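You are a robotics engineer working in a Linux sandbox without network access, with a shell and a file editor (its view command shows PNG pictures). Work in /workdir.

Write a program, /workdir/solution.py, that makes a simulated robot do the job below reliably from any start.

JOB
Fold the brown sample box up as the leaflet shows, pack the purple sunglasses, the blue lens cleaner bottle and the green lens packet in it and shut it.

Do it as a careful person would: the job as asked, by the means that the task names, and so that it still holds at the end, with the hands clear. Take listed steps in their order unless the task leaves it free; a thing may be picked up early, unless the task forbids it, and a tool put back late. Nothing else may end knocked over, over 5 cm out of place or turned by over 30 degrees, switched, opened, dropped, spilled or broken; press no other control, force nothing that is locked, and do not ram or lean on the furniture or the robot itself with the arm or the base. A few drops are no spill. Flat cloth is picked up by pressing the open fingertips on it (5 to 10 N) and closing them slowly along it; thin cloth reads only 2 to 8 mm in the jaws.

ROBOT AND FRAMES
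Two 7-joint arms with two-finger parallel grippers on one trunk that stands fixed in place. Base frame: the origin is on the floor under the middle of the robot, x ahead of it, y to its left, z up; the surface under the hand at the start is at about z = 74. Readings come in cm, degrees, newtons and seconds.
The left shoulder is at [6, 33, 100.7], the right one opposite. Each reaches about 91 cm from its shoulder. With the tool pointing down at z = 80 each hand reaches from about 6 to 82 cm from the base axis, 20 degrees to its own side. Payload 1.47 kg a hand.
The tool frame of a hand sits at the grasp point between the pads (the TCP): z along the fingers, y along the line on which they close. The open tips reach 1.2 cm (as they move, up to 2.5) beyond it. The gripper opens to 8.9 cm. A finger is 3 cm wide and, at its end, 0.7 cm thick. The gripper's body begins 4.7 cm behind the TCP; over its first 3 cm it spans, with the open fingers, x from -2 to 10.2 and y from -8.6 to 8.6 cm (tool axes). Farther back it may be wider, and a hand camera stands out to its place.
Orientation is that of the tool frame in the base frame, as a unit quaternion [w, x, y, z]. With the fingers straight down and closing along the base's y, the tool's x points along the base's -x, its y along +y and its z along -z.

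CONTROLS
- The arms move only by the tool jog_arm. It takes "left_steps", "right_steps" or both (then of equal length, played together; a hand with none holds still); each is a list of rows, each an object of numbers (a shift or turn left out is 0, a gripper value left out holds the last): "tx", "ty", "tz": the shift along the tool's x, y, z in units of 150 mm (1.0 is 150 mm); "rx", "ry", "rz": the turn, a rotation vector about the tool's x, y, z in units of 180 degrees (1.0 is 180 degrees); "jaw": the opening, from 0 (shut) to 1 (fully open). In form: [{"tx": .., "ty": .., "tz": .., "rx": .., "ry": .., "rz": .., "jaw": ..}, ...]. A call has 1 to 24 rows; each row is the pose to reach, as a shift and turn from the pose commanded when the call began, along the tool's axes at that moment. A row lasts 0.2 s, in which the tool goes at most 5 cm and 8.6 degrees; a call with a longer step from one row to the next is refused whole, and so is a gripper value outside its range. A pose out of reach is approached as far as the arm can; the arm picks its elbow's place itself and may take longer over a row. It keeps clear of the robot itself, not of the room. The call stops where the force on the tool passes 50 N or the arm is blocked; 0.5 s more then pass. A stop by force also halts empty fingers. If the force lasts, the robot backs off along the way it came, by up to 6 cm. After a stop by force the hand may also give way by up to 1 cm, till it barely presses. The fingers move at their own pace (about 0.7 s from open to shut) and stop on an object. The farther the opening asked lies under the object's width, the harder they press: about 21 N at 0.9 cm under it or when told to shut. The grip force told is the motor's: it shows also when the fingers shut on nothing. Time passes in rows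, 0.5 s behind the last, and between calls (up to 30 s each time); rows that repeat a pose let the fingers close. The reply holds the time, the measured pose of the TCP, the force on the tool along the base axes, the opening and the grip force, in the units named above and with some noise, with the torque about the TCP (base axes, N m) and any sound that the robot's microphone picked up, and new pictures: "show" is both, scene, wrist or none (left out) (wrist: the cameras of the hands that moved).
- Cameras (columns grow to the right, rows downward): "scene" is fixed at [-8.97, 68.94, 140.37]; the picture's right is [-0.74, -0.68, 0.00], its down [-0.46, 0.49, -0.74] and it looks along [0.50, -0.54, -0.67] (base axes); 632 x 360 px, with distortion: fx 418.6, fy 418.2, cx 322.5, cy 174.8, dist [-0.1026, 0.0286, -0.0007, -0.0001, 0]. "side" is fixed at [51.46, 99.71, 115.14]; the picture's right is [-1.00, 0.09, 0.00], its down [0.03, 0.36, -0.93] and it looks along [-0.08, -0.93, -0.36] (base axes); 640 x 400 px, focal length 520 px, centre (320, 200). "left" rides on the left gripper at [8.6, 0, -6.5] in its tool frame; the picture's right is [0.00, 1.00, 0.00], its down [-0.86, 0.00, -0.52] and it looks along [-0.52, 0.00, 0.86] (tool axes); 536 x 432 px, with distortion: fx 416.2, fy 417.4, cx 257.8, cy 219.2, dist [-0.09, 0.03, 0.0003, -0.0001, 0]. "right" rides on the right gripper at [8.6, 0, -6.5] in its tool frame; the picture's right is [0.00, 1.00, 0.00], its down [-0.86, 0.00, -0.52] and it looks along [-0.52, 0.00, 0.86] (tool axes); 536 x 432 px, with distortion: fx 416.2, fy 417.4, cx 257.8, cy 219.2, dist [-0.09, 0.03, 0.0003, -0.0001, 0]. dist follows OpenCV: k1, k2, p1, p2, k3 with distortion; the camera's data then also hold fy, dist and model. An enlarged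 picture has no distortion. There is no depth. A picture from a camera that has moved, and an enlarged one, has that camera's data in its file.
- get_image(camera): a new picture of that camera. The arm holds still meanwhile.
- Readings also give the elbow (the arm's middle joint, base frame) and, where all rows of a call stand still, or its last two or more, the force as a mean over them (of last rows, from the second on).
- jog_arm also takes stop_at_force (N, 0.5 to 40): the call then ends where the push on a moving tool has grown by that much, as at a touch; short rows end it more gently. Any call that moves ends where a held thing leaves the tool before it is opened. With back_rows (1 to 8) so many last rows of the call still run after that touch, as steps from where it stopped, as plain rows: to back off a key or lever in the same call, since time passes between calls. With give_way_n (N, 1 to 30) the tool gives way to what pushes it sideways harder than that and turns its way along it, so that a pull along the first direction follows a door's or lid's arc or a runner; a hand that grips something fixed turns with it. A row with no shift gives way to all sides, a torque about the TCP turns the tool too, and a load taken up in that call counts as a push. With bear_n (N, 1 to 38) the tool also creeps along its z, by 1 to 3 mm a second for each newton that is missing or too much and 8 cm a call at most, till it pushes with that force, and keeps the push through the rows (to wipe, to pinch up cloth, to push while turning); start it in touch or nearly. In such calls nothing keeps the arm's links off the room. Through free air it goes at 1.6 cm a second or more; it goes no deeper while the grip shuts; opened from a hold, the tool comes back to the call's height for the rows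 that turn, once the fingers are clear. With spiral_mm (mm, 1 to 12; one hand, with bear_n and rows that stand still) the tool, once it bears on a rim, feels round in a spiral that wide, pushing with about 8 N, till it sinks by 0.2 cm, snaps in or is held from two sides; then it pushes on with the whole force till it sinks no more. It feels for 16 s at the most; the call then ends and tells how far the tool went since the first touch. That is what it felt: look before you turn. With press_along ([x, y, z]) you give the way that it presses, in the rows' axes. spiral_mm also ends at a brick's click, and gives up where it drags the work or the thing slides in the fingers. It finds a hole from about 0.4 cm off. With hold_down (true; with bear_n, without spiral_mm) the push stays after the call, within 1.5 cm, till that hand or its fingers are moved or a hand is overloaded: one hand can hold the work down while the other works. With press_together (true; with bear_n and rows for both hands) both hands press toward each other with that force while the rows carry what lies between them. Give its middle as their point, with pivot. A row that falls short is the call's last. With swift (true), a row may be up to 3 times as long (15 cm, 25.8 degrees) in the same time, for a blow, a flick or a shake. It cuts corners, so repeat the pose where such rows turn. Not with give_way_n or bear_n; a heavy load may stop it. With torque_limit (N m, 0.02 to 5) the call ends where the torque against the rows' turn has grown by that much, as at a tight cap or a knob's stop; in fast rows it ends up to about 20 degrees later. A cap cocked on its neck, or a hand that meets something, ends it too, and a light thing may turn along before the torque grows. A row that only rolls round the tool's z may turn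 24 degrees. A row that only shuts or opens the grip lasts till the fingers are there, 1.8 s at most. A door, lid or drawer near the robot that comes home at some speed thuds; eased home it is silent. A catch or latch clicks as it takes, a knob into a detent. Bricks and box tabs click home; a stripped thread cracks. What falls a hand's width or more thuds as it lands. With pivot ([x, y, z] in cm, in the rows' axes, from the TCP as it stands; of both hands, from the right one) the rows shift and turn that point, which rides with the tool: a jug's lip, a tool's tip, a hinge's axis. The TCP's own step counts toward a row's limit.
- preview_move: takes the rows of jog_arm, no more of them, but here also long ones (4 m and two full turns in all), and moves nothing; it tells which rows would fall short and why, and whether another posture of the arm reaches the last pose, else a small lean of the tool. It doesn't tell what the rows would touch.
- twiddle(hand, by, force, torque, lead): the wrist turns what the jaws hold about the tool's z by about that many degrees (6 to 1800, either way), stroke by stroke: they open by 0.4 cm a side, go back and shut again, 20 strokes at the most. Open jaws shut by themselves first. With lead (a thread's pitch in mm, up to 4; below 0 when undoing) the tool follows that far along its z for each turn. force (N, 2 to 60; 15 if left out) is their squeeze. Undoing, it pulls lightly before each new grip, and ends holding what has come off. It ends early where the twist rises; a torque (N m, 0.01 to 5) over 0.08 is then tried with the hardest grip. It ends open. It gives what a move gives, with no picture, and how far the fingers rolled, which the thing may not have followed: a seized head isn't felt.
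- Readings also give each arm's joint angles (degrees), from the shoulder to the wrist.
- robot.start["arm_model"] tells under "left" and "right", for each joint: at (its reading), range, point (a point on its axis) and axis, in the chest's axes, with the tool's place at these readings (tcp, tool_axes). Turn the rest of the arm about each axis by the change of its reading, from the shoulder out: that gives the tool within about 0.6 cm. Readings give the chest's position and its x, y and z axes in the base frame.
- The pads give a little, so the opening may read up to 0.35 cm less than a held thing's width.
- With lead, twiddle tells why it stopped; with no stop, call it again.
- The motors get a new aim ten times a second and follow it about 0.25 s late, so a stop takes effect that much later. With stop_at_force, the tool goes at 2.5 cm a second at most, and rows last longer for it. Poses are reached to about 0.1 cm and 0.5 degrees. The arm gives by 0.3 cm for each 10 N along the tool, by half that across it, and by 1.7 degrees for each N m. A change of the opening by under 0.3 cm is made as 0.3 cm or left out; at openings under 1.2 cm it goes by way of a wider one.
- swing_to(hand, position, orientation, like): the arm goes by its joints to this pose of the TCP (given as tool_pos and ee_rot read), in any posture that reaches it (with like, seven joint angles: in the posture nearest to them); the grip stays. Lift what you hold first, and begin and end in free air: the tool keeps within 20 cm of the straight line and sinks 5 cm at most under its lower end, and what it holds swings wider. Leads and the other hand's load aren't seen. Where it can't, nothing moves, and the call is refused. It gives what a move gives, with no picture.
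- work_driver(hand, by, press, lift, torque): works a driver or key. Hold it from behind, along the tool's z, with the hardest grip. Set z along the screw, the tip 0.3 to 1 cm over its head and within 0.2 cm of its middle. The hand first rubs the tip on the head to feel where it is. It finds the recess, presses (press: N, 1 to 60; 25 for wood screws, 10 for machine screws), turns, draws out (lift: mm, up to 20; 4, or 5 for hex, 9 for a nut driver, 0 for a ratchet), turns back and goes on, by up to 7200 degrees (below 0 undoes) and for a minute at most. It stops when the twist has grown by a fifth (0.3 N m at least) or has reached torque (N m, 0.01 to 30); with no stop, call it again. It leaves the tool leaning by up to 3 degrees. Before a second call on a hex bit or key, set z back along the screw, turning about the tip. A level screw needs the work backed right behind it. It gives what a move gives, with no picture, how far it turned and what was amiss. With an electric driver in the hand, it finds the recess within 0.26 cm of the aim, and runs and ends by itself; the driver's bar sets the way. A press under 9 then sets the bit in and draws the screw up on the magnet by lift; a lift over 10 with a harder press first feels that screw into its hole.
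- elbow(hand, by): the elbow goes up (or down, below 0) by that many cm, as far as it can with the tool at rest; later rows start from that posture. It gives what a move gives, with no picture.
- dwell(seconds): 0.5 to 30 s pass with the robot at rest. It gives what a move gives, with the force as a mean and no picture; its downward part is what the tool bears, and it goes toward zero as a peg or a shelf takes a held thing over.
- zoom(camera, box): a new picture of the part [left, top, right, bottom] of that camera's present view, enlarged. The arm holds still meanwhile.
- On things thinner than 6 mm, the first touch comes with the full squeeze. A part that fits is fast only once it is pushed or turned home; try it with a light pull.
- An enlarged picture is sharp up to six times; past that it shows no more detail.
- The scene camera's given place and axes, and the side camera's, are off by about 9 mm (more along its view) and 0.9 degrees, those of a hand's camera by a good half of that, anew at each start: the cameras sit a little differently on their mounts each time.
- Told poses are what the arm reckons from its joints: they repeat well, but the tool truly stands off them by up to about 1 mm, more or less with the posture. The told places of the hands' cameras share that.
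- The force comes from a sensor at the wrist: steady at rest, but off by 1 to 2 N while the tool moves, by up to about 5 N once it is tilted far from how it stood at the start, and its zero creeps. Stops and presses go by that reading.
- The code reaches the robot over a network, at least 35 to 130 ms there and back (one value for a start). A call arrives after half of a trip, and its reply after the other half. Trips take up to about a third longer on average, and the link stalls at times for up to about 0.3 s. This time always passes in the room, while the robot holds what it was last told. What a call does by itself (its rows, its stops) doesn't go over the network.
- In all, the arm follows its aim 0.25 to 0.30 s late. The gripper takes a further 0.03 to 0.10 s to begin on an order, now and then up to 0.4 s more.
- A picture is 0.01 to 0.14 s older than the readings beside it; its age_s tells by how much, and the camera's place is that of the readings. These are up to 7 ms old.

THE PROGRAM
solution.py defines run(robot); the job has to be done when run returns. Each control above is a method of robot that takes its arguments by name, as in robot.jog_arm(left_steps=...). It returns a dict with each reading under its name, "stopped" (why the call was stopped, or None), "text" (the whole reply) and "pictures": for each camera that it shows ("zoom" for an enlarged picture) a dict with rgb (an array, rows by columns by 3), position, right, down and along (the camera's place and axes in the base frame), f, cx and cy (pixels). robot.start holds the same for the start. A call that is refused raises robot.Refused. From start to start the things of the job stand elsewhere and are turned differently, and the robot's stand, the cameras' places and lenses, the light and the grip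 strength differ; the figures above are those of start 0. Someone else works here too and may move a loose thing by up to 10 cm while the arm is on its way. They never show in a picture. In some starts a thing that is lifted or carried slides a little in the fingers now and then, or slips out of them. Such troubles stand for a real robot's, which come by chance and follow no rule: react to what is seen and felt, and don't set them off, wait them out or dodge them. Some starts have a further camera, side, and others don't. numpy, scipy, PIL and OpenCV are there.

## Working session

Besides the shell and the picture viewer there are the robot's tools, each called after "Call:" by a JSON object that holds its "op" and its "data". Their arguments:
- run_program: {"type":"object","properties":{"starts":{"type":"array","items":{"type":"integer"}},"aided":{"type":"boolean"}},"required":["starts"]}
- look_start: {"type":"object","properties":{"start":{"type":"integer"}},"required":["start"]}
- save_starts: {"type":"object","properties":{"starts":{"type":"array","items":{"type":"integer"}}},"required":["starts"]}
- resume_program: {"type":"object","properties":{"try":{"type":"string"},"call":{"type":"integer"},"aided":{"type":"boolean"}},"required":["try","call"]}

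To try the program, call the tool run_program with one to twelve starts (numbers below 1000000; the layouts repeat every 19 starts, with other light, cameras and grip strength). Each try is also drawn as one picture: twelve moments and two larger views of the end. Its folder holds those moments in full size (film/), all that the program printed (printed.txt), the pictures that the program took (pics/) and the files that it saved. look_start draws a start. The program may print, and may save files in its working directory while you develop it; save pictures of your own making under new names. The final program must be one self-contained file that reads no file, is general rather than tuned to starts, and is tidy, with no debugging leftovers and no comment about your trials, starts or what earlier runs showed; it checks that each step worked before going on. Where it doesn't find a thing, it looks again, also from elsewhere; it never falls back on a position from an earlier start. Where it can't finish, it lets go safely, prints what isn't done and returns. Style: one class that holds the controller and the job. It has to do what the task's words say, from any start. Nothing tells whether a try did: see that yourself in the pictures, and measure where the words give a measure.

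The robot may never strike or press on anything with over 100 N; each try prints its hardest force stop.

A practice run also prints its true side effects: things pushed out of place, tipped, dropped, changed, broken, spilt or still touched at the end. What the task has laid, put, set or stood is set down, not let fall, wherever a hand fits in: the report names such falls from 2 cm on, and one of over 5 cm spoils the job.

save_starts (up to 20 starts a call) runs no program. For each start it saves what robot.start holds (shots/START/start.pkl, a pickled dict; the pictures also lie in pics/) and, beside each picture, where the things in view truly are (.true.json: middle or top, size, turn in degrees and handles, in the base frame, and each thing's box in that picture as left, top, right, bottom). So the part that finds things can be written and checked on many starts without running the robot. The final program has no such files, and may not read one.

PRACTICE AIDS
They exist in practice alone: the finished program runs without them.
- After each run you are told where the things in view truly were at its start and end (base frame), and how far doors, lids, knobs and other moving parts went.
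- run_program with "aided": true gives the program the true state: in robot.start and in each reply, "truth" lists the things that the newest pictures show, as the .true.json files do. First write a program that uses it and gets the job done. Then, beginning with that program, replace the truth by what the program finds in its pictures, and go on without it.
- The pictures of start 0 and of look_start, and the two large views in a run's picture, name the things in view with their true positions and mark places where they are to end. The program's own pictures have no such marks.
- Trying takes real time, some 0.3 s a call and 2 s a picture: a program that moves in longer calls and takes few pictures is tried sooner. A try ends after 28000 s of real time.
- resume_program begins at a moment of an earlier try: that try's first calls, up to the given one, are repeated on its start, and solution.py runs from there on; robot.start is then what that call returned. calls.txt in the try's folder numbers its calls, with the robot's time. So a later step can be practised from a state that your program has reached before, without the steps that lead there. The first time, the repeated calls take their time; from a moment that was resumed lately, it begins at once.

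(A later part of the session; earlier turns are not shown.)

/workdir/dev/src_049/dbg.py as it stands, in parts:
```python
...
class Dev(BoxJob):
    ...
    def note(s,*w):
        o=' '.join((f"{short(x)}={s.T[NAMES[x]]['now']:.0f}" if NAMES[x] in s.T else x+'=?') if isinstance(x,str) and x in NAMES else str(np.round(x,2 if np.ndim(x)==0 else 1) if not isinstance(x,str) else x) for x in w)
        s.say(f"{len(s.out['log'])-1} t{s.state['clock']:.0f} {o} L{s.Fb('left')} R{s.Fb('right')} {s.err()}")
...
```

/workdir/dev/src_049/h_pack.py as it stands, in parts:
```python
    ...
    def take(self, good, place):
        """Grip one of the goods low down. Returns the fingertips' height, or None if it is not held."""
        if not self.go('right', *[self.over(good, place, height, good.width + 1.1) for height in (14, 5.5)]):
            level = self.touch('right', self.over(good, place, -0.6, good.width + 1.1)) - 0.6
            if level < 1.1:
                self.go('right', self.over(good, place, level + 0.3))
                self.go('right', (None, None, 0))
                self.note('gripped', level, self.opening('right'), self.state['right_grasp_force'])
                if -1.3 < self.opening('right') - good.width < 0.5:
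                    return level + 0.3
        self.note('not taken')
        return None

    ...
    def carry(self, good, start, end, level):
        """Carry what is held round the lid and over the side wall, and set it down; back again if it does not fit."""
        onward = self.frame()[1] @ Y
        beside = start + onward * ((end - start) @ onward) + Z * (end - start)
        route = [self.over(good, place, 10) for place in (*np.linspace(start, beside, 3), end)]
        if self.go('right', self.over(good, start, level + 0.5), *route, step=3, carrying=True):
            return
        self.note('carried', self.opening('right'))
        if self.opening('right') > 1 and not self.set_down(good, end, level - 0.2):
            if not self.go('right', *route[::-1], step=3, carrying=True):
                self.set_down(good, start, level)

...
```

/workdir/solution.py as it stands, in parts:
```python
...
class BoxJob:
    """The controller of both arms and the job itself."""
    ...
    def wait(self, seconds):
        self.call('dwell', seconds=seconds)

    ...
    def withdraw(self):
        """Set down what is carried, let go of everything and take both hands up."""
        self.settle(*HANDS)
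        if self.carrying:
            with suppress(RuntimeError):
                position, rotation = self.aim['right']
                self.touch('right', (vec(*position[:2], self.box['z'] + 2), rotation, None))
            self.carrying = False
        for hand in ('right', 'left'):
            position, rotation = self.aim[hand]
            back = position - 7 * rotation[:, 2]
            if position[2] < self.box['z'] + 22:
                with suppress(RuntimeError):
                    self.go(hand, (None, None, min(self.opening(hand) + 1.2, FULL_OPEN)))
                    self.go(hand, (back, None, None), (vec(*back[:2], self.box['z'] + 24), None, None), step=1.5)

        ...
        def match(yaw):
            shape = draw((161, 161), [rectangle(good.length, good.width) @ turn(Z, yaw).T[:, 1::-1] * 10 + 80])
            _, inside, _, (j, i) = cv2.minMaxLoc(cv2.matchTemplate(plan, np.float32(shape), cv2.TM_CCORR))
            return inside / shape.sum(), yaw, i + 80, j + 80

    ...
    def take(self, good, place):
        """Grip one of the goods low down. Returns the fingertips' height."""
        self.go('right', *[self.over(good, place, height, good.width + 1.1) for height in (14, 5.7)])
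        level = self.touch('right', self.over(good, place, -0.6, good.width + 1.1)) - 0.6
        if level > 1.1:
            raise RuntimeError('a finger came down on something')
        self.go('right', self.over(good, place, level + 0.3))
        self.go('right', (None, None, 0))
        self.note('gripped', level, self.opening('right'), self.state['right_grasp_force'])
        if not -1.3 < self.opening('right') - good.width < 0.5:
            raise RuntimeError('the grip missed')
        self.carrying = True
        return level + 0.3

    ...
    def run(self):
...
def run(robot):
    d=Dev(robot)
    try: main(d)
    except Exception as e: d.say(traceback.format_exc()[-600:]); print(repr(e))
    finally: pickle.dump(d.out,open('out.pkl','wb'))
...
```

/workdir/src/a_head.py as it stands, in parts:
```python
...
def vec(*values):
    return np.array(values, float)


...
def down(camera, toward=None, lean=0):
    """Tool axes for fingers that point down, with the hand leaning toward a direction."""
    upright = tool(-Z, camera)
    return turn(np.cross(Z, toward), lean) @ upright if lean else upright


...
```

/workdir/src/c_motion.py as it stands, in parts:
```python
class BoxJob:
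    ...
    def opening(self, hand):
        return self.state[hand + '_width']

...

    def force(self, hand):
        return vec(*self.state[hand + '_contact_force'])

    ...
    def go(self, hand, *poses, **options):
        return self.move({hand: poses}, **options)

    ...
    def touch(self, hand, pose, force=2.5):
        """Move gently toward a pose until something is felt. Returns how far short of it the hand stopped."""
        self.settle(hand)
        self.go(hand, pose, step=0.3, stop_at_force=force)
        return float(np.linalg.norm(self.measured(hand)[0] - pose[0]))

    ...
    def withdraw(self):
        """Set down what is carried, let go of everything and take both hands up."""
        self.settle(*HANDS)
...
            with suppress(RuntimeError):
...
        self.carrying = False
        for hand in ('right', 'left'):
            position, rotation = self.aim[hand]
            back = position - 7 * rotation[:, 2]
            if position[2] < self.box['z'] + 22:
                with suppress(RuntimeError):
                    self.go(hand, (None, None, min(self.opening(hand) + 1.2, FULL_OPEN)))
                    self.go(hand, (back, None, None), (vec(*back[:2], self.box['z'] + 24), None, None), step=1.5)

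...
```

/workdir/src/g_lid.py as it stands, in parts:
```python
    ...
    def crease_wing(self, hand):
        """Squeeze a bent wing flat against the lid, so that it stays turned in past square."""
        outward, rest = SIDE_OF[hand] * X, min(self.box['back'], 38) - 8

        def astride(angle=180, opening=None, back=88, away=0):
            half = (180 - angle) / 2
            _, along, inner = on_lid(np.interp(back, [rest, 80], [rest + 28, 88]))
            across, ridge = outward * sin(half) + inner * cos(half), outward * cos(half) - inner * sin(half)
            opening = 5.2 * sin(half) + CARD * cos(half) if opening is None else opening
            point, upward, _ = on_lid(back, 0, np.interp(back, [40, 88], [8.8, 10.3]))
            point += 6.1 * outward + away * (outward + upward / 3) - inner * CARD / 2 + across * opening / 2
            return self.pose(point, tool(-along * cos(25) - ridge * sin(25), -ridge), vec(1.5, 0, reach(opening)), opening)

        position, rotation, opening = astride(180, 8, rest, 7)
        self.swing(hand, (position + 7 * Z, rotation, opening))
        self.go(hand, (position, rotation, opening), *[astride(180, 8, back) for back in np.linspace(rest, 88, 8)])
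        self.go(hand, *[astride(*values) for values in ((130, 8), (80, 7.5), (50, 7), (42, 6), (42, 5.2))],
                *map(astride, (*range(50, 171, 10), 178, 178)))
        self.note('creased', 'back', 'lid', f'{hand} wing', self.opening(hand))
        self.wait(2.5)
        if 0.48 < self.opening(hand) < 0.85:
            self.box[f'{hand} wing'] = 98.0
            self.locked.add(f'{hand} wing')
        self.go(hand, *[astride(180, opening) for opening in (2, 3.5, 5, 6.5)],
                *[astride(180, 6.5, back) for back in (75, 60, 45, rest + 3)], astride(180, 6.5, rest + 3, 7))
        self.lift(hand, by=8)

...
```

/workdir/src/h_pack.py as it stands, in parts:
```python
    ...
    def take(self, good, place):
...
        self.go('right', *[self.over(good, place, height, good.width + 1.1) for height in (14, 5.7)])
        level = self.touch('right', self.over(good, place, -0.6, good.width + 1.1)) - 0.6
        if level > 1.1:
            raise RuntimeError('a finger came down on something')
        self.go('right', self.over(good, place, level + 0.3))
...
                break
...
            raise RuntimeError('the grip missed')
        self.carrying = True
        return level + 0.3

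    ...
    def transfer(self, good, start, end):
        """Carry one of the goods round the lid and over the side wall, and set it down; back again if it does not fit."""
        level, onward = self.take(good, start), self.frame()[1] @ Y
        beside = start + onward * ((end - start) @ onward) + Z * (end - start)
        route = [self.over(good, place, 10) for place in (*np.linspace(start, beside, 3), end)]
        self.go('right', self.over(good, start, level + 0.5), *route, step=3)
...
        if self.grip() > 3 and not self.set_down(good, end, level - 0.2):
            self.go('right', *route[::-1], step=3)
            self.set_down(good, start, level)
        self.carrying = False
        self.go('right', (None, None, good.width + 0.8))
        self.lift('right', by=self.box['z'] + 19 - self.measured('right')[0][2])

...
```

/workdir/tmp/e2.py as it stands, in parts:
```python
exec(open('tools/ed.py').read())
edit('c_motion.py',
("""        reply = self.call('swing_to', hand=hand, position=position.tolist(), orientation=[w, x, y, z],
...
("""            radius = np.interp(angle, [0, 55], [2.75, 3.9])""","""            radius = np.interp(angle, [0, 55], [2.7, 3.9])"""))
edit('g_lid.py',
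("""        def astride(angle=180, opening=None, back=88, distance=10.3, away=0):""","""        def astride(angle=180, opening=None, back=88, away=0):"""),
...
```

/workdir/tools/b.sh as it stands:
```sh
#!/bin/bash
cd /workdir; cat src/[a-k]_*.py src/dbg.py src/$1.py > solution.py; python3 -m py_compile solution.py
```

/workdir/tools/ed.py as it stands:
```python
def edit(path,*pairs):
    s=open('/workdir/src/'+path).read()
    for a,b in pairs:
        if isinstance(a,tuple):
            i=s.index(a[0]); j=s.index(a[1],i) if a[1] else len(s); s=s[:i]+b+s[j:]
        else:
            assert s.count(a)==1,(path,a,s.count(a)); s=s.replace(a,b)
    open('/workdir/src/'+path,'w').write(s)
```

```bash
cd /workdir && cat > tmp/e3.py <<'EOF'
exec(open('tools/ed.py').read())
edit('h_pack.py',
('''"""Grip one of the goods low down. Returns the fingertips' height."""''','''"""Grip one of the goods low down and lightly. Returns the fingertips' height."""'''),
("""        self.go('right', (None, None, 0))
        self.note('gripped', level, self.opening('right'), self.state['right_grasp_force'])
        if not -1.3 < self.opening('right') - good.width < 0.5:
""","""        for squeeze in (0.5, 0.85, 1.2, 1.55):
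            self.go('right', (None, None, good.width - squeeze))
            if self.grip() > 7:
                break
        self.note('gripped', level, self.opening('right'), self.grip())
        if self.grip() < 7 or self.opening('right') > good.width + 0.5:
"""),
("if self.opening('right') > 1 and not self.set_down","if self.grip() > 3 and not self.set_down"),
("self.note('carried', self.opening('right'))","self.note('carried', self.opening('right'), self.grip())"))
edit('c_motion.py',
("""    def force(self, hand):""","""    def grip(self):
        return self.state['right_grasp_force']

    def force(self, hand):"""),
("""        if self.carrying:
            with suppress(RuntimeError):
                position, rotation = self.aim['right']
                self.touch('right', (vec(*position[:2], self.box['z'] + 2), rotation, None))
            self.carrying = False
""","""        if self.carrying and self.grip() > 3:
            with suppress(RuntimeError):
                self.touch('right', (vec(*self.aim['right'][0][:2], self.box['z'] + 2), None, None))
        self.carrying = False
"""))
EOF
python3 tmp/e3.py
python3 tools/sum.py '053*' 'prised|opened| low |shut front|ease|risen front=.. rim=. inner=. L' | grep -v "fit#\|TROUBLE" | sed 's/ e(.*//' | cut -c1-110; python3 tools/tr.py 053_start19 164 172
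```

```text
== 053_start19 68 148 210 303 377 405 drags 4 pinches 1 grips 3 tucks 1
79 t146 prised ls=34 [-11.5   1.3   2.3] L[-11   2   2] R[ 6 -5 27]
99 t188 prised rs=28 [13.9  0.7  2.6] L[-4 -2 27] R[14  0  3]
   !! 170 right hand out of reach, row 5 (row 5: the arm would meet the robot's body; short by 0.4 cm and 0.0 
174 t357 risen front=76 rim=8 inner=7 L[-1 -2 28] R[ 1 -2  2]
192 t394 opened front=88 rim=71 inner=10 rs=87 lfe=92 rfe=91 L[ 0 -3 27] R[1 0 4]
   !! 193 stopped in row 9 (right hand): the held thing left the tool
194 t397 low front=90 rim=98 inner=50 rs=91 lfe=91 rfe=91 L[-1 -3 29] R[ 0 -2  6]
196 t402 shut front=90 rim=70 inner=110 0.96 L[ 1 -3 28] R[-3  2 -5]
201 t413 ease 2 front=91 rim=94 inner=85 L[ 3 -3 24] R[ 1 -1  1]
251 t523 creased back=86 lid=4 rw=172 0.59 L[-3 -3 29] R[4 1 1]
277 t580 creased back=86 lid=4 lw=172 0.59 L[-4  1  0] R[ 4 -2 27]
398 t789 released back=88 lid=95 flap=85 lw=99 rw=99 L[0 0 0] R[ 1 -1  1]
== 053_start22 40 136 197 290 376 404 drags 2 pinches 1 grips 3 tucks 1
51 t94 prised ls=35 [-10.7  -0.5   1.6] L[-11  -1   2] R[ 8 -5 27]
71 t135 prised rs=29 [11.9 -0.4  1.6] L[-2 -4 27] R[12  0  2]
162 t332 risen front=77 rim=7 inner=6 L[ 0 -3 29] R[ 1 -2 -2]
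180 t369 opened front=89 rim=67 inner=10 rs=86 lfe=93 rfe=94 L[ 0 -3 27] R[0 1 3]
181 t371 low front=91 rim=98 inner=47 rs=91 lfe=92 rfe=92 L[ 0 -4 29] R[ 0 -3  7]
183 t377 shut front=90 rim=71 inner=110 0.94 L[ 1 -2 26] R[-4  2 -6]
188 t387 ease 2 front=91 rim=88 inner=92 L[ 2 -2 21] R[0 0 0]
238 t494 creased back=85 lid=5 rw=172 0.59 L[-1 -2 28] R[ 4  1 -1]
264 t551 creased back=86 lid=4 lw=172 0.63 L[-3  2  0] R[ 6 -3 28]
   !! 354 heard: crack
397 t767 released back=87 lid=94 flap=86 lw=98 rw=97 L[1 0 0] R[-1  1  0]
== 053_start24 54 133 198 291 364 392 drags 3 pinches 2 grips 3 tucks 1
65 t121 prised ls=34 [-11.   -0.    2.1] L[-11   0   2] R[ 7 -5 28]
85 t165 prised rs=30 [13.1 -0.1  2.1] L[-3 -3 27] R[13 -1  2]
159 t332 risen front=76 rim=8 inner=7 L[ 0 -2 27] R[-1 -3  0]
177 t370 opened front=91 rim=65 inner=10 rs=84 lfe=99 rfe=99 L[ 0 -3 27] R[1 0 3]
   !! 178 stopped in row 9 (right hand): the held thing left the tool
179 t373 low front=91 rim=98 inner=51 rs=91 lfe=91 rfe=91 L[ 0 -3 27] R[ 0 -3  7]
181 t378 shut front=89 rim=78 inner=91 1.55 L[ 3 -3 26] R[-6  5 -5]
184 t384 shut front=90 rim=71 inner=110 0.97 L[ 2 -3 28] R[-4  4 -9]
189 t395 ease 2 front=91 rim=93 inner=86 L[ 5 -2 22] R[ 0  0 -1]
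239 t504 creased back=86 lid=4 rw=172 0.61 L[-1 -2 27] R[4 1 0]
265 t562 creased back=86 lid=4 lw=172 0.61 L[-5  1  0] R[ 4 -3 27]
385 t774 released back=87 lid=94 flap=85 lw=99 rw=99 L[1 0 0] R[-1 -1  0]
== 053_start25 40 119 183 276 363 391 drags 2 pinches 2 grips 3 tucks 1
51 t92 prised ls=34 [-12.1   0.7   2.7] L[-12   1   2] R[ 7 -5 28]
71 t135 prised rs=30 [12.8  0.1  1.6] L[-3 -3 26] R[13  0  2]
   !! 141 right hand out of reach, row 5 (row 5: the arm would meet the robot's body; short by 0.3 cm and 0.0 
145 t301 risen front=76 rim=8 inner=7 L[-1 -2 28] R[-1 -2  1]
163 t337 opened front=89 rim=70 inner=10 rs=86 lfe=94 rfe=95 L[ 0 -3 27] R[-1  1  4]
164 t340 low front=91 rim=98 inner=48 rs=91 lfe=92 rfe=92 L[ 0 -3 27] R[ 0 -2  7]
166 t345 shut front=89 rim=80 inner=87 1.69 L[ 0 -4 26] R[-5  5 -5]
169 t352 shut front=90 rim=71 inner=110 0.97 L[ 1 -3 27] R[-2  4 -8]
174 t363 ease 2 front=91 rim=94 inner=86 L[ 5 -2 22] R[0 0 0]
224 t471 creased back=84 lid=5 rw=172 0.65 L[-3 -3 28] R[4 1 0]
250 t528 creased back=86 lid=4 lw=172 0.65 L[-3  1  0] R[ 4 -3 28]
384 t751 released back=87 lid=93 flap=87 lw=99 rw=97 L[ 0 -1  0] R[0 0 0]
== 053_start28 62 141 205 298 371 399 drags 3 pinches 2 grips 3 tucks 1
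73 t128 prised ls=34 [-12.6  -1.2   3.2] L[-13  -1   3] R[ 7 -6 29]
93 t170 prised rs=29 [10.9  0.3  0.3] L[-2 -5 28] R[11  0  1]
167 t339 risen front=76 rim=8 inner=7 L[ 0 -3 29] R[ 0 -2  1]
185 t378 opened front=91 rim=63 inner=10 rs=84 lfe=99 rfe=98 L[ 0 -3 27] R[-1  0  4]
186 t380 low front=91 rim=98 inner=49 rs=91 lfe=92 rfe=92 L[ 1 -4 29] R[ 0 -1  8]
188 t386 shut front=89 rim=78 inner=90 1.56 L[ 1 -4 27] R[-4  5 -5]
191 t392 shut front=90 rim=70 inner=110 0.96 L[ 1 -4 27] R[-6  7 -9]
196 t403 ease 2 front=91 rim=87 inner=92 L[ 5 -2 20] R[0 0 0]
246 t512 creased back=86 lid=4 rw=172 0.65 L[-2 -2 28] R[3 2 0]
272 t571 creased back=86 lid=4 lw=172 0.6 L[-4  1  0] R[ 4 -2 27]
392 t774 released back=88 lid=94 flap=86 lw=98 rw=98 L[ 0  0 -1] R[0 0 0]
== 053_start30 40 119 180 273 347 375 drags 2 pinches 1 grips 3 tucks 1
51 t92 prised ls=33 [-12.9  -0.5   3.4] L[-13   0   4] R[ 6 -5 28]
71 t132 prised rs=30 [12.2 -0.   1.5] L[-2 -3 28] R[12  0  2]
   !! 141 right hand out of reach, row 5 (row 5: the arm would meet the robot's body; short by 0.3 cm and 0.0 
145 t296 risen front=77 rim=7 inner=6 L[ 0 -1 29] R[ 0 -1  0]
163 t331 opened front=88 rim=70 inner=10 rs=86 lfe=92 rfe=93 L[-1 -1 27] R[-1  1  4]
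164 t334 low front=91 rim=98 inner=49 rs=91 lfe=92 rfe=92 L[-1 -1 27] R[-1 -2  7]
166 t340 shut front=90 rim=71 inner=110 0.95 L[ 2 -1 27] R[-4  3 -5]
171 t350 ease 2 front=91 rim=94 inner=86 L[ 3 -2 21] R[-1  0  0]
221 t458 creased back=85 lid=5 rw=172 0.6 L[-2 -1 27] R[2 1 0]
247 t516 creased back=86 lid=4 lw=172 0.6 L[-4  2  0] R[ 3 -2 27]
368 t722 released back=87 lid=94 flap=86 lw=98 rw=98 L[0 2 0] R[0 0 0]
164 jog_a 339.8 L(39.6,18.7,78.2) 0.0 R(38.4,2.0,99.6) 8.88  
165 jog_a 341.6 L(39.7,18.6,77.1) 0.0 R(38.3,2.0,99.7) 8.88  
166 jog_a 343.1 L(39.7,18.6,77.1) 0.0 R(38.3,2.0,99.7) 8.88  
168 swing 346.9 L(39.7,18.6,77.1) 0.0 R(21.9,14.4,87.3) 8.88  
169 jog_a 348.1 L(39.7,18.6,77.1) 0.0 R(22.0,14.4,76.7) 8.88  
170 jog_a 349.8 L(39.7,18.6,77.1) 0.0 R(21.9,14.4,75.7) 8.88  
171 jog_a 351.4 L(39.8,18.6,77.1) 0.0 R(22.7,14.4,75.5) 8.88  
```

```bash
cd /workdir && cat > tmp/e4.py <<'EOF'
exec(open('tools/ed.py').read())
edit('g_lid.py',("self.wait(2.5)","self.wait(0.5)"),("= 98.0","= 95.0"))
EOF
python3 tmp/e4.py; cat > tools/final.py <<'EOF'
"""final.py [target]: the clean program"""
import glob,re,sys
s=''.join(open(f).read() for f in sorted(glob.glob('/workdir/src/[a-j]_*.py')))
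s=''.join(l for l in s.splitlines(True) if not re.match(r"\s*(self\.note\(|self\.seen\(|names = \(?'|self\.score = )",l))
s=s.rstrip('\n')+'\n\n\ndef run(robot):\n    BoxJob(robot).run()\n'
compile(s,'solution.py','exec'); assert 'note' not in s
open(sys.argv[1] if len(sys.argv)>1 else '/workdir/solution.py','w').write(s); print(len(s.splitlines()),'lines, longest',max(map(len,s.splitlines())))
EOF
python3 tools/final.py tmp/final.py; python3 -m pyflakes tmp/final.py 2>&1 | head
tools/b.sh t3
```

```text
1343 lines, longest 139
python3.13: No module named pyflakes
```

Call:
{"op": "run_program", "data": {"starts": [21,23,26,31,32,33], "aided": true}}

```text
start 21: the program ran to its end; ended at 703 s after 364 calls; force stops 0; side effects: none; picture: runs/055_start21/film.png
truly, at the start (base frame, cm): brown sample box middle [40.7, 22.7, 74.1], turned -87.0 degrees; purple sunglasses middle [40.6, -3.6, 76.3], turned 30.0 degrees; brown sample box inside top [40.8, 22.7, 74.3], turned -87.0 degrees; blue lens cleaner bottle middle [40.8, -13.1, 75.6], turned 33.0 degrees; green lens packet middle [48.2, -9.0, 75.4], turned 24.0 degrees; brown sample box back wall middle [50.3, 23.1, 74.1], turned to -0.0 degrees (shut 90.0, open 0.0); brown sample box right back ear middle [50.8, 11.7, 74.1], turned to 0.0 degrees (shut 90.0, open 0.0); brown sample box right side middle [41.2, 11.3, 74.1], turned to 0.0 degrees (shut 90.0, open 0.0); brown sample box lid middle [59.5, 23.5, 74.1], turned to 0.0 degrees (shut 90.0, open 0.0); brown sample box left back ear middle [49.7, 34.5, 74.1], turned to 0.0 degrees (shut 90.0, open 0.0); brown sample box right lid wing middle [60.2, 13.2, 74.1], turned to 0.0 degrees (shut 90.0, open 0.0); brown sample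 box left side middle [40.1, 34.1, 74.1], turned to 0.0 degrees (shut 90.0, open 0.0); brown sample box front wall middle [31.0, 22.3, 74.1], turned to -0.0 degrees (shut 90.0, open 0.0); brown sample box left lid wing middle [59.3, 33.9, 74.1], turned to 0.0 degrees (shut 90.0, open 0.0); brown sample box right front ear middle [31.2, 10.9, 74.1], turned to -0.0 degrees (shut 90.0, open 0.0); goods tray middle [43.0, -7.9, 74.5], turned 29.0 degrees
truly, at the end (base frame, cm): brown sample box middle [38.0, 19.9, 74.1], turned -91.0 degrees; purple sunglasses middle [35.3, 20.2, 76.1], turned -90.0 degrees; brown sample box inside top [38.2, 19.9, 74.3], turned -91.0 degrees; blue lens cleaner bottle middle [42.6, 22.9, 75.4], turned 179.0 degrees; green lens packet middle [41.3, 15.1, 75.2], turned 89.0 degrees; brown sample box right lid wing middle [38.3, 11.3, 76.9], turned to 93.1 degrees (shut 90.0, open 0.0); brown sample box left lid wing middle [38.6, 28.5, 76.9], turned to 93.7 degrees (shut 90.0, open 0.0); brown sample box right side middle [37.8, 10.8, 76.4], turned to 89.7 degrees (shut 90.0, open 0.0); brown sample box left side middle [38.2, 29.1, 76.4], turned to 90.5 degrees (shut 90.0, open 0.0); brown sample box right back ear middle [44.9, 13.2, 76.4], turned to 90.5 degrees (shut 90.0, open 0.0); brown sample box left back ear middle [45.2, 26.4, 76.4], turned to 90.7 degrees (shut 90.0, open 0.0); brown sample box lid middle [38.7, 19.9, 78.6], turned to 93.2 degrees (shut 90.0, open 0.0); brown sample box right front ear middle [30.8, 13.8, 76.4], turned to 89.6 degrees (shut 90.0, open 0.0); brown sample box left front ear middle [31.1, 26.4, 76.4], turned to 89.6 degrees (shut 90.0, open 0.0); brown sample box wall top middle [30.9, 20.1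, 78.6], turned to 92.0 degrees (shut 90.0, open 0.0); brown sample box back wall middle [45.5, 19.8, 76.4], turned to 87.3 degrees (shut 90.0, open 0.0)
truly, parts that move: brown sample box back wall turns from 90 (shut) to 0 (open) degrees: -0 at the start, -1.3 to 90.7 on the way, 87.3 at the end; brown sample box right back ear turns from 90 (shut) to 0 (open) degrees: 0 at the start, -39.6 to 159.5 on the way, 90.5 at the end; brown sample box right side turns from 90 (shut) to 0 (open) degrees: 0 at the start, 0 to 149.4 on the way, 89.7 at the end; brown sample box lid turns from 90 (shut) to 0 (open) degrees: 0 at the start, -0.4 to 93.2 on the way, 93.2 at the end; brown sample box left back ear turns from 90 (shut) to 0 (open) degrees: 0 at the start, -53.1 to 159 on the way, 90.7 at the end; brown sample box right lid wing turns from 90 (shut) to 0 (open) degrees: 0 at the start, 0 to 172 on the way, 93.1 at the end; brown sample box left side turns from 90 (shut) to 0 (open) degrees: 0 at the start, 0 to 153 on the way, 90.5 at the end; brown sample box front wall turns from 90 (shut) to 0 (open) degrees: -0 at the start, -0 to 90.8 on the way, 89.4 at the end
DONE

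start 23: the program ran to its end; ended at 586 s after 283 calls; force stops 1, the hardest at 50 N; side effects: none; picture: runs/055_start23/film.png
truly, at the start (base frame, cm): brown sample box middle [37.3, 5.5, 74.1], turned -91.0 degrees; purple sunglasses middle [44.3, -25.6, 76.3], turned 115.0 degrees; brown sample box inside top [37.5, 5.5, 74.3], turned -91.0 degrees; blue lens cleaner bottle middle [53.9, -26.3, 75.6], turned 118.0 degrees; green lens packet middle [50.3, -18.5, 75.4], turned 109.0 degrees; brown sample box back wall middle [47.0, 5.3, 74.1], turned to -0.0 degrees (shut 90.0, open 0.0); brown sample box lid middle [56.1, 5.2, 74.1], turned to 0.0 degrees (shut 90.0, open 0.0); brown sample box left back ear middle [47.1, 16.7, 74.1], turned to 0.0 degrees (shut 90.0, open 0.0); brown sample box right back ear middle [46.8, -6.1, 74.1], turned to 0.0 degrees (shut 90.0, open 0.0); brown sample box left side middle [37.5, 16.9, 74.1], turned to 0.0 degrees (shut 90.0, open 0.0); brown sample box right side middle [37.1, -6.0, 74.1], turned to 0.0 degrees (shut 90.0, open 0.0); brown sample box left lid wing middle [56.6, 15.6, 74.1], turned to 0.0 degrees (shut 90.0, open 0.0); brown sample box right lid wing middle [56.3, -5.2, 74.1], turned to 0.0 degrees (shut 90.0, open 0.0); brown sample box front wall middle [27.6, 5.6, 74.1], turned to -0.0 degrees (shut 90.0, open 0.0); brown sample box lid flap middle [64.8, 5.1, 74.1], turned to 0.0 degrees (shut 90.0, open 0.0); purple sunglasses inner arm middle [43.5, -26.4, 75.2], turned to -0.0 degrees (shut 0.0, open 86.0)
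truly, at the end (base frame, cm): brown sample box middle [37.5, 12.3, 74.2], turned -90.0 degrees; purple sunglasses middle [44.3, -25.6, 76.3], turned 115.0 degrees; brown sample box inside top [37.7, 12.3, 74.3], turned -90.0 degrees; blue lens cleaner bottle middle [53.9, -26.3, 75.6], turned 118.0 degrees; green lens packet middle [50.3, -18.5, 75.4], turned 109.0 degrees; brown sample box left back ear middle [44.8, 18.9, 76.4], turned to 84.8 degrees (shut 90.0, open 0.0); brown sample box right back ear middle [44.4, 5.6, 76.4], turned to 94.1 degrees (shut 90.0, open 0.0); brown sample box left side middle [37.6, 21.5, 76.4], turned to 89.4 degrees (shut 90.0, open 0.0); brown sample box right side middle [37.5, 3.1, 76.4], turned to 88.8 degrees (shut 90.0, open 0.0); brown sample box left lid wing middle [56.7, 22.6, 74.2], turned to 0.0 degrees (shut 90.0, open 0.0); brown sample box right lid wing middle [56.6, 1.8, 74.2], turned to 0.0 degrees (shut 90.0, open 0.0); brown sample box back wall middle [47.2, 12.3, 74.2], turned to -0.1 degrees (shut 90.0, open 0.0); brown sample box lid middle [56.3, 12.2, 74.1], turned to 0.0 degrees (shut 90.0, open 0.0); brown sample box left front ear middle [30.2, 18.7, 76.4], turned to 84.2 degrees (shut 90.0, open 0.0); brown sample box right front ear middle [30.2, 6.0, 76.5], turned to 84.6 degrees (shut 90.0, open 0.0); brown sample box inner wall middle [25.8, 12.3, 78.9], turned to 19.6 degrees (shut 90.0, open 0.0)
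truly, parts that move: brown sample box back wall turns from 90 (shut) to 0 (open) degrees: -0 at the start, -0.2 to 0.9 on the way, -0.1 at the end; brown sample box lid turns from 90 (shut) to 0 (open) degrees: 0 at the start, 0 to 0.2 on the way, 0 at the end; brown sample box left back ear turns from 90 (shut) to 0 (open) degrees: 0 at the start, -56.1 to 159.1 on the way, 84.8 at the end; brown sample box right back ear turns from 90 (shut) to 0 (open) degrees: 0 at the start, -49.1 to 159.9 on the way, 94.1 at the end; brown sample box left side turns from 90 (shut) to 0 (open) degrees: 0 at the start, 0 to 153.8 on the way, 89.4 at the end; brown sample box right side turns from 90 (shut) to 0 (open) degrees: 0 at the start, 0 to 151.9 on the way, 88.8 at the end; brown sample box left lid wing turns from 90 (shut) to 0 (open) degrees: 0 at the start, 0 to 0 on the way, 0 at the end; brown sample box right lid wing turns from 90 (shut) to 0 (open) degrees: 0 at the start, 0 to 0 on the way, 0 at the end
lock_front is broken off: stopped in row 2 (left hand): the force on the tool passed its limit at 50 N (the readings are from after the stop); the commanded pose is now the measured one
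RuntimeError('the back does not stay folded')

start 26: the program ran to its end; ended at 721 s after 360 calls; force stops 0; side effects: none; picture: runs/055_start26/film.png
truly, at the start (base frame, cm): brown sample box middle [41.4, 15.5, 74.1], turned -92.0 degrees; purple sunglasses middle [33.6, -15.5, 76.3], turned 104.0 degrees; brown sample box inside top [41.6, 15.5, 74.3], turned -92.0 degrees; blue lens cleaner bottle middle [42.9, -17.9, 75.6], turned 108.0 degrees; green lens packet middle [40.9, -9.7, 75.4], turned 99.0 degrees; brown sample box left back ear middle [51.3, 26.6, 74.1], turned to 0.0 degrees (shut 90.0, open 0.0); brown sample box left side middle [41.7, 26.9, 74.1], turned to 0.0 degrees (shut 90.0, open 0.0); brown sample box back wall middle [51.1, 15.3, 74.1], turned to -0.0 degrees (shut 90.0, open 0.0); brown sample box left lid wing middle [60.8, 25.4, 74.1], turned to 0.0 degrees (shut 90.0, open 0.0); brown sample box lid middle [60.2, 15.0, 74.1], turned to 0.0 degrees (shut 90.0, open 0.0); brown sample box left front ear middle [31.8, 27.2, 74.1], turned to -0.0 degrees (shut 90.0, open 0.0); brown sample box front wall middle [31.7, 15.8, 74.1], turned to -0.0 degrees (shut 90.0, open 0.0); purple sunglasses inner arm middle [32.7, -16.1, 75.2], turned to -0.0 degrees (shut 0.0, open 86.0); goods tray middle [38.4, -14.4, 74.5], turned 104.0 degrees; brown sample box right back ear middle [50.7, 3.9, 74.1], turned to 0.0 degrees (shut 90.0, open 0.0); brown sample box right side middle [41.1, 4.1, 74.1], turned to 0.0 degrees (shut 90.0, open 0.0)
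truly, at the end (base frame, cm): brown sample box middle [38.0, 11.9, 74.1], turned -90.0 degrees; purple sunglasses middle [35.4, 12.1, 76.1], turned 89.0 degrees; brown sample box inside top [38.1, 11.9, 74.3], turned -90.0 degrees; blue lens cleaner bottle middle [42.5, 14.8, 75.4], turned 180.0 degrees; green lens packet middle [41.3, 7.3, 75.2], turned 90.0 degrees; brown sample box right lid wing middle [38.4, 3.3, 76.8], turned to 92.4 degrees (shut 90.0, open 0.0); brown sample box left lid wing middle [38.4, 20.5, 76.8], turned to 94.0 degrees (shut 90.0, open 0.0); brown sample box right side middle [38.0, 2.8, 76.4], turned to 90.4 degrees (shut 90.0, open 0.0); brown sample box left side middle [37.9, 21.1, 76.4], turned to 90.3 degrees (shut 90.0, open 0.0); brown sample box right back ear middle [45.1, 5.4, 76.4], turned to 89.4 degrees (shut 90.0, open 0.0); brown sample box left back ear middle [45.0, 18.6, 76.4], turned to 89.4 degrees (shut 90.0, open 0.0); brown sample box lid middle [38.7, 11.9, 78.5], turned to 93.8 degrees (shut 90.0, open 0.0); brown sample box right front ear middle [30.9, 5.6, 76.4], turned to 89.6 degrees (shut 90.0, open 0.0); brown sample box left front ear middle [30.9, 18.2, 76.4], turned to 89.6 degrees (shut 90.0, open 0.0); brown sample box wall top middle [30.9, 11.9, 78.6], turned to 91.3 degrees (shut 90.0, open 0.0); brown sample box back wall middle [45.5, 12.0, 76.4], turned to 87.3 degrees (shut 90.0, open 0.0)
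truly, parts that move: brown sample box left back ear turns from 90 (shut) to 0 (open) degrees: 0 at the start, -49.8 to 158.4 on the way, 89.4 at the end; brown sample box left side turns from 90 (shut) to 0 (open) degrees: 0 at the start, 0 to 152.1 on the way, 90.3 at the end; brown sample box back wall turns from 90 (shut) to 0 (open) degrees: -0 at the start, -1.4 to 90.7 on the way, 87.3 at the end; brown sample box left lid wing turns from 90 (shut) to 0 (open) degrees: 0 at the start, -0.4 to 172 on the way, 94 at the end; brown sample box lid turns from 90 (shut) to 0 (open) degrees: 0 at the start, -0.5 to 93.8 on the way, 93.8 at the end; brown sample box left front ear turns from 90 (shut) to 0 (open) degrees: -0 at the start, -49.8 to 143.7 on the way, 89.6 at the end; brown sample box front wall turns from 90 (shut) to 0 (open) degrees: -0 at the start, -0 to 90.7 on the way, 89.4 at the end; purple sunglasses inner arm turns from 0 (shut) to 86 (open) degrees: -0 at the start, -0 to 0.1 on the way, -0 at the end
DONE

start 31: the program ran to its end; ended at 708 s after 378 calls; force stops 0; side effects: none; picture: runs/055_start31/film.png
truly, at the start (base frame, cm): brown sample box middle [41.1, 20.2, 74.1], turned -124.0 degrees; purple sunglasses middle [45.7, -18.7, 76.3], turned -84.0 degrees; brown sample box inside top [41.2, 20.1, 74.3], turned -124.0 degrees; blue lens cleaner bottle middle [36.9, -14.9, 75.6], turned -81.0 degrees; green lens packet middle [37.6, -23.4, 75.4], turned -90.0 degrees; purple sunglasses outer arm middle [46.7, -18.9, 74.8], turned to 0.6 degrees (shut 0.0, open 86.0); goods tray middle [40.8, -19.1, 74.5], turned -85.0 degrees; brown sample box back wall middle [49.1, 14.8, 74.1], turned to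 -0.0 degrees (shut 90.0, open 0.0); brown sample box right side middle [34.7, 10.7, 74.1], turned to 0.0 degrees (shut 90.0, open 0.0); brown sample box front wall middle [33.0, 25.6, 74.1], turned to -0.0 degrees (shut 90.0, open 0.0); brown sample box left side middle [47.4, 29.7, 74.1], turned to 0.0 degrees (shut 90.0, open 0.0); brown sample box right back ear middle [42.7, 5.4, 74.1], turned to 0.0 degrees (shut 90.0, open 0.0); brown sample box wall top middle [30.9, 27.1, 74.1], turned to -0.0 degrees (shut 90.0, open 0.0); brown sample box left back ear middle [55.4, 24.3, 74.1], turned to 0.0 degrees (shut 90.0, open 0.0); brown sample box right front ear middle [26.5, 16.3, 74.1], turned to -0.0 degrees (shut 90.0, open 0.0); brown sample box right lid wing middle [51.2, 1.0, 74.1], turned to 0.0 degrees (shut 90.0, open 0.0)
truly, at the end (base frame, cm): brown sample box middle [39.1, 11.4, 74.1], turned -88.0 degrees; purple sunglasses middle [36.4, 11.5, 76.1], turned -89.0 degrees; brown sample box inside top [39.3, 11.4, 74.3], turned -88.0 degrees; blue lens cleaner bottle middle [43.4, 8.3, 75.4], turned 180.0 degrees; green lens packet middle [37.6, -23.3, 75.4], turned -90.0 degrees; brown sample box right lid wing middle [54.7, 3.1, 82.9], turned to 91.5 degrees (shut 90.0, open 0.0); brown sample box lid flap middle [60.7, 12.0, 87.5], turned to 49.3 degrees (shut 90.0, open 0.0); brown sample box lid middle [55.4, 11.8, 81.4], turned to -0.0 degrees (shut 90.0, open 0.0); brown sample box right back ear middle [46.4, 5.0, 76.3], turned to 87.8 degrees (shut 90.0, open 0.0); brown sample box right side middle [39.4, 2.3, 76.4], turned to 91.7 degrees (shut 90.0, open 0.0); brown sample box wall top middle [32.0, 11.2, 78.7], turned to 87.6 degrees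 (shut 90.0, open 0.0); brown sample box left lid wing middle [54.3, 20.4, 82.9], turned to 93.6 degrees (shut 90.0, open 0.0); brown sample box back wall middle [48.3, 11.6, 75.6], turned to 39.2 degrees (shut 90.0, open 0.0); purple sunglasses inner arm middle [37.4, 11.9, 75.0], turned to -0.0 degrees (shut 0.0, open 86.0); brown sample box left back ear middle [45.9, 18.1, 76.4], turned to 92.6 degrees (shut 90.0, open 0.0); brown sample box inner wall middle [32.4, 11.2, 76.5], turned to 91.5 degrees (shut 90.0, open 0.0)
truly, parts that move: purple sunglasses outer arm turns from 0 (shut) to 86 (open) degrees: 0.6 at the start, 0.4 to 1 on the way, 0.7 at the end; brown sample box back wall turns from 90 (shut) to 0 (open) degrees: -0 at the start, -1.4 to 85.9 on the way, 39.2 at the end; brown sample box right side turns from 90 (shut) to 0 (open) degrees: 0 at the start, 0 to 150.4 on the way, 91.7 at the end; brown sample box front wall turns from 90 (shut) to 0 (open) degrees: -0 at the start, -0 to 91.3 on the way, 89.4 at the end; brown sample box left side turns from 90 (shut) to 0 (open) degrees: 0 at the start, 0 to 153.7 on the way, 90.4 at the end; brown sample box right back ear turns from 90 (shut) to 0 (open) degrees: 0 at the start, -43.6 to 160.3 on the way, 87.8 at the end; brown sample box wall top turns from 90 (shut) to 0 (open) degrees: -0 at the start, -0 to 98.3 on the way, 87.6 at the end; brown sample box left back ear turns from 90 (shut) to 0 (open) degrees: 0 at the start, -55.7 to 157.6 on the way, 92.6 at the end
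transfer is broken off: a finger came down on something
transfer is broken off: a finger came down on something
transfer is broken off: a finger came down on something
transfer is broken off: a finger came down on something
transfer is broken off: a finger came down on something
transfer is broken off: a finger came down on something
RuntimeError('the bottle could not be put into the box')

start 32: the program ran to its end; ended at 750 s after 382 calls; force stops 1, the hardest at 50 N; side effects: none; picture: runs/055_start32/film.png
truly, at the start (base frame, cm): brown sample box middle [46.8, 18.3, 74.1], turned -91.0 degrees; purple sunglasses middle [47.9, -14.5, 76.3], turned 138.0 degrees; brown sample box inside top [47.0, 18.3, 74.3], turned -91.0 degrees; blue lens cleaner bottle middle [57.0, -11.3, 75.6], turned 142.0 degrees; green lens packet middle [50.7, -5.5, 75.4], turned 133.0 degrees; brown sample box left side middle [46.9, 29.7, 74.1], turned to 0.0 degrees (shut 90.0, open 0.0); brown sample box left back ear middle [56.6, 29.6, 74.1], turned to 0.0 degrees (shut 90.0, open 0.0); brown sample box back wall middle [56.5, 18.2, 74.1], turned to -0.0 degrees (shut 90.0, open 0.0); brown sample box left front ear middle [37.0, 29.8, 74.1], turned to -0.0 degrees (shut 90.0, open 0.0); brown sample box front wall middle [37.2, 18.3, 74.1], turned to -0.0 degrees (shut 90.0, open 0.0); purple sunglasses inner arm middle [47.5, -15.5, 75.2], turned to -0.0 degrees (shut 0.0, open 86.0); brown sample box wall top middle [34.6, 18.4, 74.1], turned to -0.0 degrees (shut 90.0, open 0.0); purple sunglasses outer arm middle [47.1, -15.0, 74.8], turned to 0.6 degrees (shut 0.0, open 86.0); goods tray middle [51.3, -10.8, 74.5], turned 138.0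 degrees; brown sample box inner wall middle [32.0, 18.4, 74.1], turned to 0.0 degrees (shut 90.0, open 0.0); brown sample box left lid wing middle [66.1, 28.5, 74.1], turned to 0.0 degrees (shut 90.0, open 0.0)
truly, at the end (base frame, cm): brown sample box middle [37.4, 17.5, 74.1], turned -91.0 degrees; purple sunglasses middle [34.9, 17.9, 76.1], turned 89.0 degrees; brown sample box inside top [37.6, 17.5, 74.3], turned -91.0 degrees; blue lens cleaner bottle middle [41.9, 19.9, 75.4], turned 179.0 degrees; green lens packet middle [40.4, 12.7, 75.2], turned 89.0 degrees; brown sample box left lid wing middle [38.0, 26.0, 76.9], turned to 93.7 degrees (shut 90.0, open 0.0); brown sample box right lid wing middle [37.6, 8.8, 76.9], turned to 92.9 degrees (shut 90.0, open 0.0); brown sample box left side middle [37.6, 26.6, 76.4], turned to 90.0 degrees (shut 90.0, open 0.0); brown sample box right side middle [37.2, 8.3, 76.4], turned to 89.3 degrees (shut 90.0, open 0.0); brown sample box right back ear middle [44.2, 10.7, 76.4], turned to 93.4 degrees (shut 90.0, open 0.0); brown sample box left back ear middle [44.4, 23.9, 76.4], turned to 93.7 degrees (shut 90.0, open 0.0); brown sample box lid middle [38.1, 17.4, 78.6], turned to 92.9 degrees (shut 90.0, open 0.0); brown sample box left front ear middle [30.4, 23.9, 76.4], turned to 89.6 degrees (shut 90.0, open 0.0); brown sample box right front ear middle [30.2, 11.3, 76.4], turned to 89.6 degrees (shut 90.0, open 0.0); brown sample box wall top middle [30.3, 17.6, 78.7], turned to 86.8 degrees (shut 90.0, open 0.0); brown sample box back wall middle [44.9, 17.3, 76.4], turned to 87.8 degrees (shut 90.0, open 0.0)
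truly, parts that move: brown sample box left side turns from 90 (shut) to 0 (open) degrees: 0 at the start, 0 to 152.1 on the way, 90 at the end; brown sample box left back ear turns from 90 (shut) to 0 (open) degrees: 0 at the start, -49.9 to 159.1 on the way, 93.7 at the end; brown sample box back wall turns from 90 (shut) to 0 (open) degrees: -0 at the start, -1.4 to 90.7 on the way, 87.8 at the end; brown sample box left front ear turns from 90 (shut) to 0 (open) degrees: -0 at the start, -49.9 to 141.2 on the way, 89.6 at the end; brown sample box front wall turns from 90 (shut) to 0 (open) degrees: -0 at the start, -0 to 90.8 on the way, 89.3 at the end; purple sunglasses inner arm turns from 0 (shut) to 86 (open) degrees: -0 at the start, -0 to 0.1 on the way, -0 at the end; brown sample box wall top turns from 90 (shut) to 0 (open) degrees: -0 at the start, -0 to 98.4 on the way, 86.8 at the end; purple sunglasses outer arm turns from 0 (shut) to 86 (open) degrees: 0.6 at the start, 0.1 to 1 on the way, 0.7 at the end
fold_wing is broken off: stopped in row 6 (left hand): the force on the tool passed its limit at 50 N (the readings are from after the stop); the commanded pose is now the measured one
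DONE

start 33: the program ran to its end; ended at 823 s after 414 calls; force stops 0; side effects: none; picture: runs/055_start33/film.png
truly, at the start (base frame, cm): brown sample box middle [48.5, 22.2, 74.1], turned -30.0 degrees; purple sunglasses middle [58.0, -18.5, 76.3], turned -132.0 degrees; brown sample box inside top [48.6, 22.4, 74.3], turned -30.0 degrees; blue lens cleaner bottle middle [54.8, -9.5, 75.6], turned -128.0 degrees; green lens packet middle [49.1, -15.8, 75.4], turned -137.0 degrees; brown sample box back wall middle [53.4, 30.6, 74.1], turned to -0.0 degrees (shut 90.0, open 0.0); brown sample box right back ear middle [63.2, 24.8, 74.1], turned to 0.0 degrees (shut 90.0, open 0.0); brown sample box lid middle [58.0, 38.5, 74.1], turned to 0.0 degrees (shut 90.0, open 0.0); brown sample box right lid wing middle [67.1, 33.5, 74.1], turned to 0.0 degrees (shut 90.0, open 0.0); brown sample box right side middle [58.3, 16.5, 74.1], turned to 0.0 degrees (shut 90.0, open 0.0); brown sample box left back ear middle [43.5, 36.3, 74.1], turned to 0.0 degrees (shut 90.0, open 0.0); brown sample box left lid wing middle [49.2, 44.0, 74.1], turned to 0.0 degrees (shut 90.0, open 0.0); brown sample box lid flap middle [62.4, 46.0, 74.1], turned to 0.0 degrees (shut 90.0, open 0.0); brown sample box left side middle [38.6, 28.0, 74.1], turned to 0.0 degrees (shut 90.0, open 0.0); brown sample box front wall middle [43.6, 13.9, 74.1], turned to -0.0 degrees (shut 90.0, open 0.0); brown sample box right front ear middle [53.3, 7.9, 74.1], turned to -0.0 degrees (shut 90.0, open 0.0)
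truly, at the end (base frame, cm): brown sample box middle [39.0, 13.0, 74.1], turned -90.0 degrees; purple sunglasses middle [36.5, 13.2, 76.1], turned 89.0 degrees; brown sample box inside top [39.2, 13.0, 74.3], turned -90.0 degrees; blue lens cleaner bottle middle [43.6, 15.6, 75.4], turned -179.0 degrees; green lens packet middle [42.5, 8.4, 75.2], turned -90.0 degrees; brown sample box right lid wing middle [39.5, 4.4, 76.8], turned to 95.1 degrees (shut 90.0, open 0.0); brown sample box left lid wing middle [39.5, 21.6, 76.8], turned to 93.6 degrees (shut 90.0, open 0.0); brown sample box right side middle [39.0, 3.8, 76.4], turned to 90.0 degrees (shut 90.0, open 0.0); brown sample box left side middle [39.1, 22.1, 76.4], turned to 90.2 degrees (shut 90.0, open 0.0); brown sample box right back ear middle [46.1, 6.4, 76.4], turned to 90.6 degrees (shut 90.0, open 0.0); brown sample box left back ear middle [46.1, 19.6, 76.4], turned to 90.8 degrees (shut 90.0, open 0.0); brown sample box lid middle [39.7, 13.0, 78.5], turned to 93.9 degrees (shut 90.0, open 0.0); brown sample box right front ear middle [31.9, 6.7, 76.4], turned to 89.6 degrees (shut 90.0, open 0.0); brown sample box left front ear middle [32.0, 19.3, 76.4], turned to 89.6 degrees (shut 90.0, open 0.0); brown sample box wall top middle [31.9, 13.0, 78.6], turned to 91.5 degrees (shut 90.0, open 0.0); brown sample box back wall middle [46.6, 13.0, 76.4], turned to 87.4 degrees (shut 90.0, open 0.0)
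truly, parts that move: brown sample box back wall turns from 90 (shut) to 0 (open) degrees: -0 at the start, -1.5 to 90.7 on the way, 87.4 at the end; brown sample box right back ear turns from 90 (shut) to 0 (open) degrees: 0 at the start, -48.3 to 159.7 on the way, 90.6 at the end; brown sample box lid turns from 90 (shut) to 0 (open) degrees: 0 at the start, -0.5 to 93.9 on the way, 93.9 at the end; brown sample box right lid wing turns from 90 (shut) to 0 (open) degrees: 0 at the start, 0 to 172 on the way, 95.1 at the end; brown sample box right side turns from 90 (shut) to 0 (open) degrees: 0 at the start, 0 to 151.6 on the way, 90 at the end; brown sample box left back ear turns from 90 (shut) to 0 (open) degrees: 0 at the start, -50.4 to 159.9 on the way, 90.8 at the end; brown sample box left lid wing turns from 90 (shut) to 0 (open) degrees: 0 at the start, -0.1 to 172 on the way, 93.6 at the end; brown sample box lid flap turns from 90 (shut) to 0 (open) degrees: 0 at the start, -0.9 to 102.7 on the way, 85.7 at the end
DONE
```

```bash
cd /workdir; python3 tools/sum.py '055*' 'gripped|released' | sed 's/ L\[.*//'
```

```text
== 055_start21 26 105 169 262 336 364 drags 1 pinches 2 grips 3 tucks 1
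272 t546 gripped 0.45 4.12 16.4
293 t581 gripped 0.43 3.2 16.4
314 t623 gripped 0.43 4.72 10.9
  seen#57 packet err(-0.50,0.01,2) score 0.79 0.27 true in box [4.7 3.4 1.1] yaw 0 tilt 0
  seen#63 packet err(-0.50,0.01,2) score 0.79 0.28 true in box [4.7 3.4 1.1] yaw 0 tilt 0
357 t689 released back=87 lid=93 flap=86 lw=94 rw=93
== 055_start23 26 106 163 drags 1 pinches 1 grips 0 tucks 0
  fit#18 0.98 e(0.26,0.04,-0.4) ls=90/88 lfe=84/85 lbe=107/94 rs=89/88 rfe=-24/-23 rbe=-24/-23
  fit#21 0.98 e(0.38,0.05,0.0) ls=90/88 lfe=83/84 lbe=107/93 rs=86/85 rfe=84/85 rbe=98/94
  fit#24 0.99 e(0.33,0.04,0.1) ls=90/88 lfe=84/84 lbe=102/93 rs=90/89 rfe=84/85 rbe=98/94
   !! 154 stopped in row 2 (left hand): the force on the tool passed its limit at 50 N (the readings are from after the stop)
154 t313 TROUBLE lock_front stopped in row 2 (left hand): the force on the tool passed its limit at 50 N (the readings are from after the stop)
  fit#30 0.89 e(0.31,0.06,-0.3) front=90/51 ls=92/89 lfe=85/87 lbe=87/85 rs=90/89 rfe=84/86 rbe=98/94
  fit#31 0.74 e(-3.42,-0.02,-0.2) 
    raise RuntimeError(f'the {short[0]} does not stay folded')
RuntimeError: the back does not stay folded
== 055_start26 26 105 166 259 332 360 drags 1 pinches 1 grips 3 tucks 1
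269 t566 gripped 0.5 4.12 16.2
289 t601 gripped 0.5 3.19 18.4
310 t639 gripped 0.51 4.72 10.8
353 t707 released back=87 lid=94 flap=86 lw=94 rw=92
== 055_start31 40 119 183 276 drags 2 pinches 2 grips 2 tucks 0
286 t583 gripped 0.39 4.12 16.2
306 t615 gripped 0.42 3.24 16.4
321 t640 TROUBLE transfer a finger came down on something
332 t652 TROUBLE transfer a finger came down on something
343 t664 TROUBLE transfer a finger came down on something
354 t678 TROUBLE transfer a finger came down on something
365 t690 TROUBLE transfer a finger came down on something
376 t703 TROUBLE transfer a finger came down on something
    raise RuntimeError(f'the {name} could not be put into the box')
RuntimeError: the bottle could not be put into the box
== 055_start32 26 105 172 282 354 382 drags 1 pinches 3 grips 3 tucks 1
   !! 211 stopped in row 6 (left hand): the force on the tool passed its limit at 50 N (the readings are from after the stop)
211 t446 TROUBLE fold_wing stopped in row 6 (left hand): the force on the tool passed its limit at 50 N (the readings are from after the stop)
292 t602 gripped 0.46 4.12 19.4
312 t638 gripped 0.49 3.19 19.4
332 t671 gripped 0.49 4.76 8.0
375 t736 released back=88 lid=93 flap=87 lw=94 rw=93
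== 055_start33 40 154 218 311 386 414 drags 2 pinches 2 grips 3 tucks 1
321 t670 gripped 0.46 4.12 19.2
342 t707 gripped 0.48 3.19 19.2
364 t742 gripped 0.48 4.72 11.2
407 t808 released back=87 lid=94 flap=86 lw=94 rw=95
```

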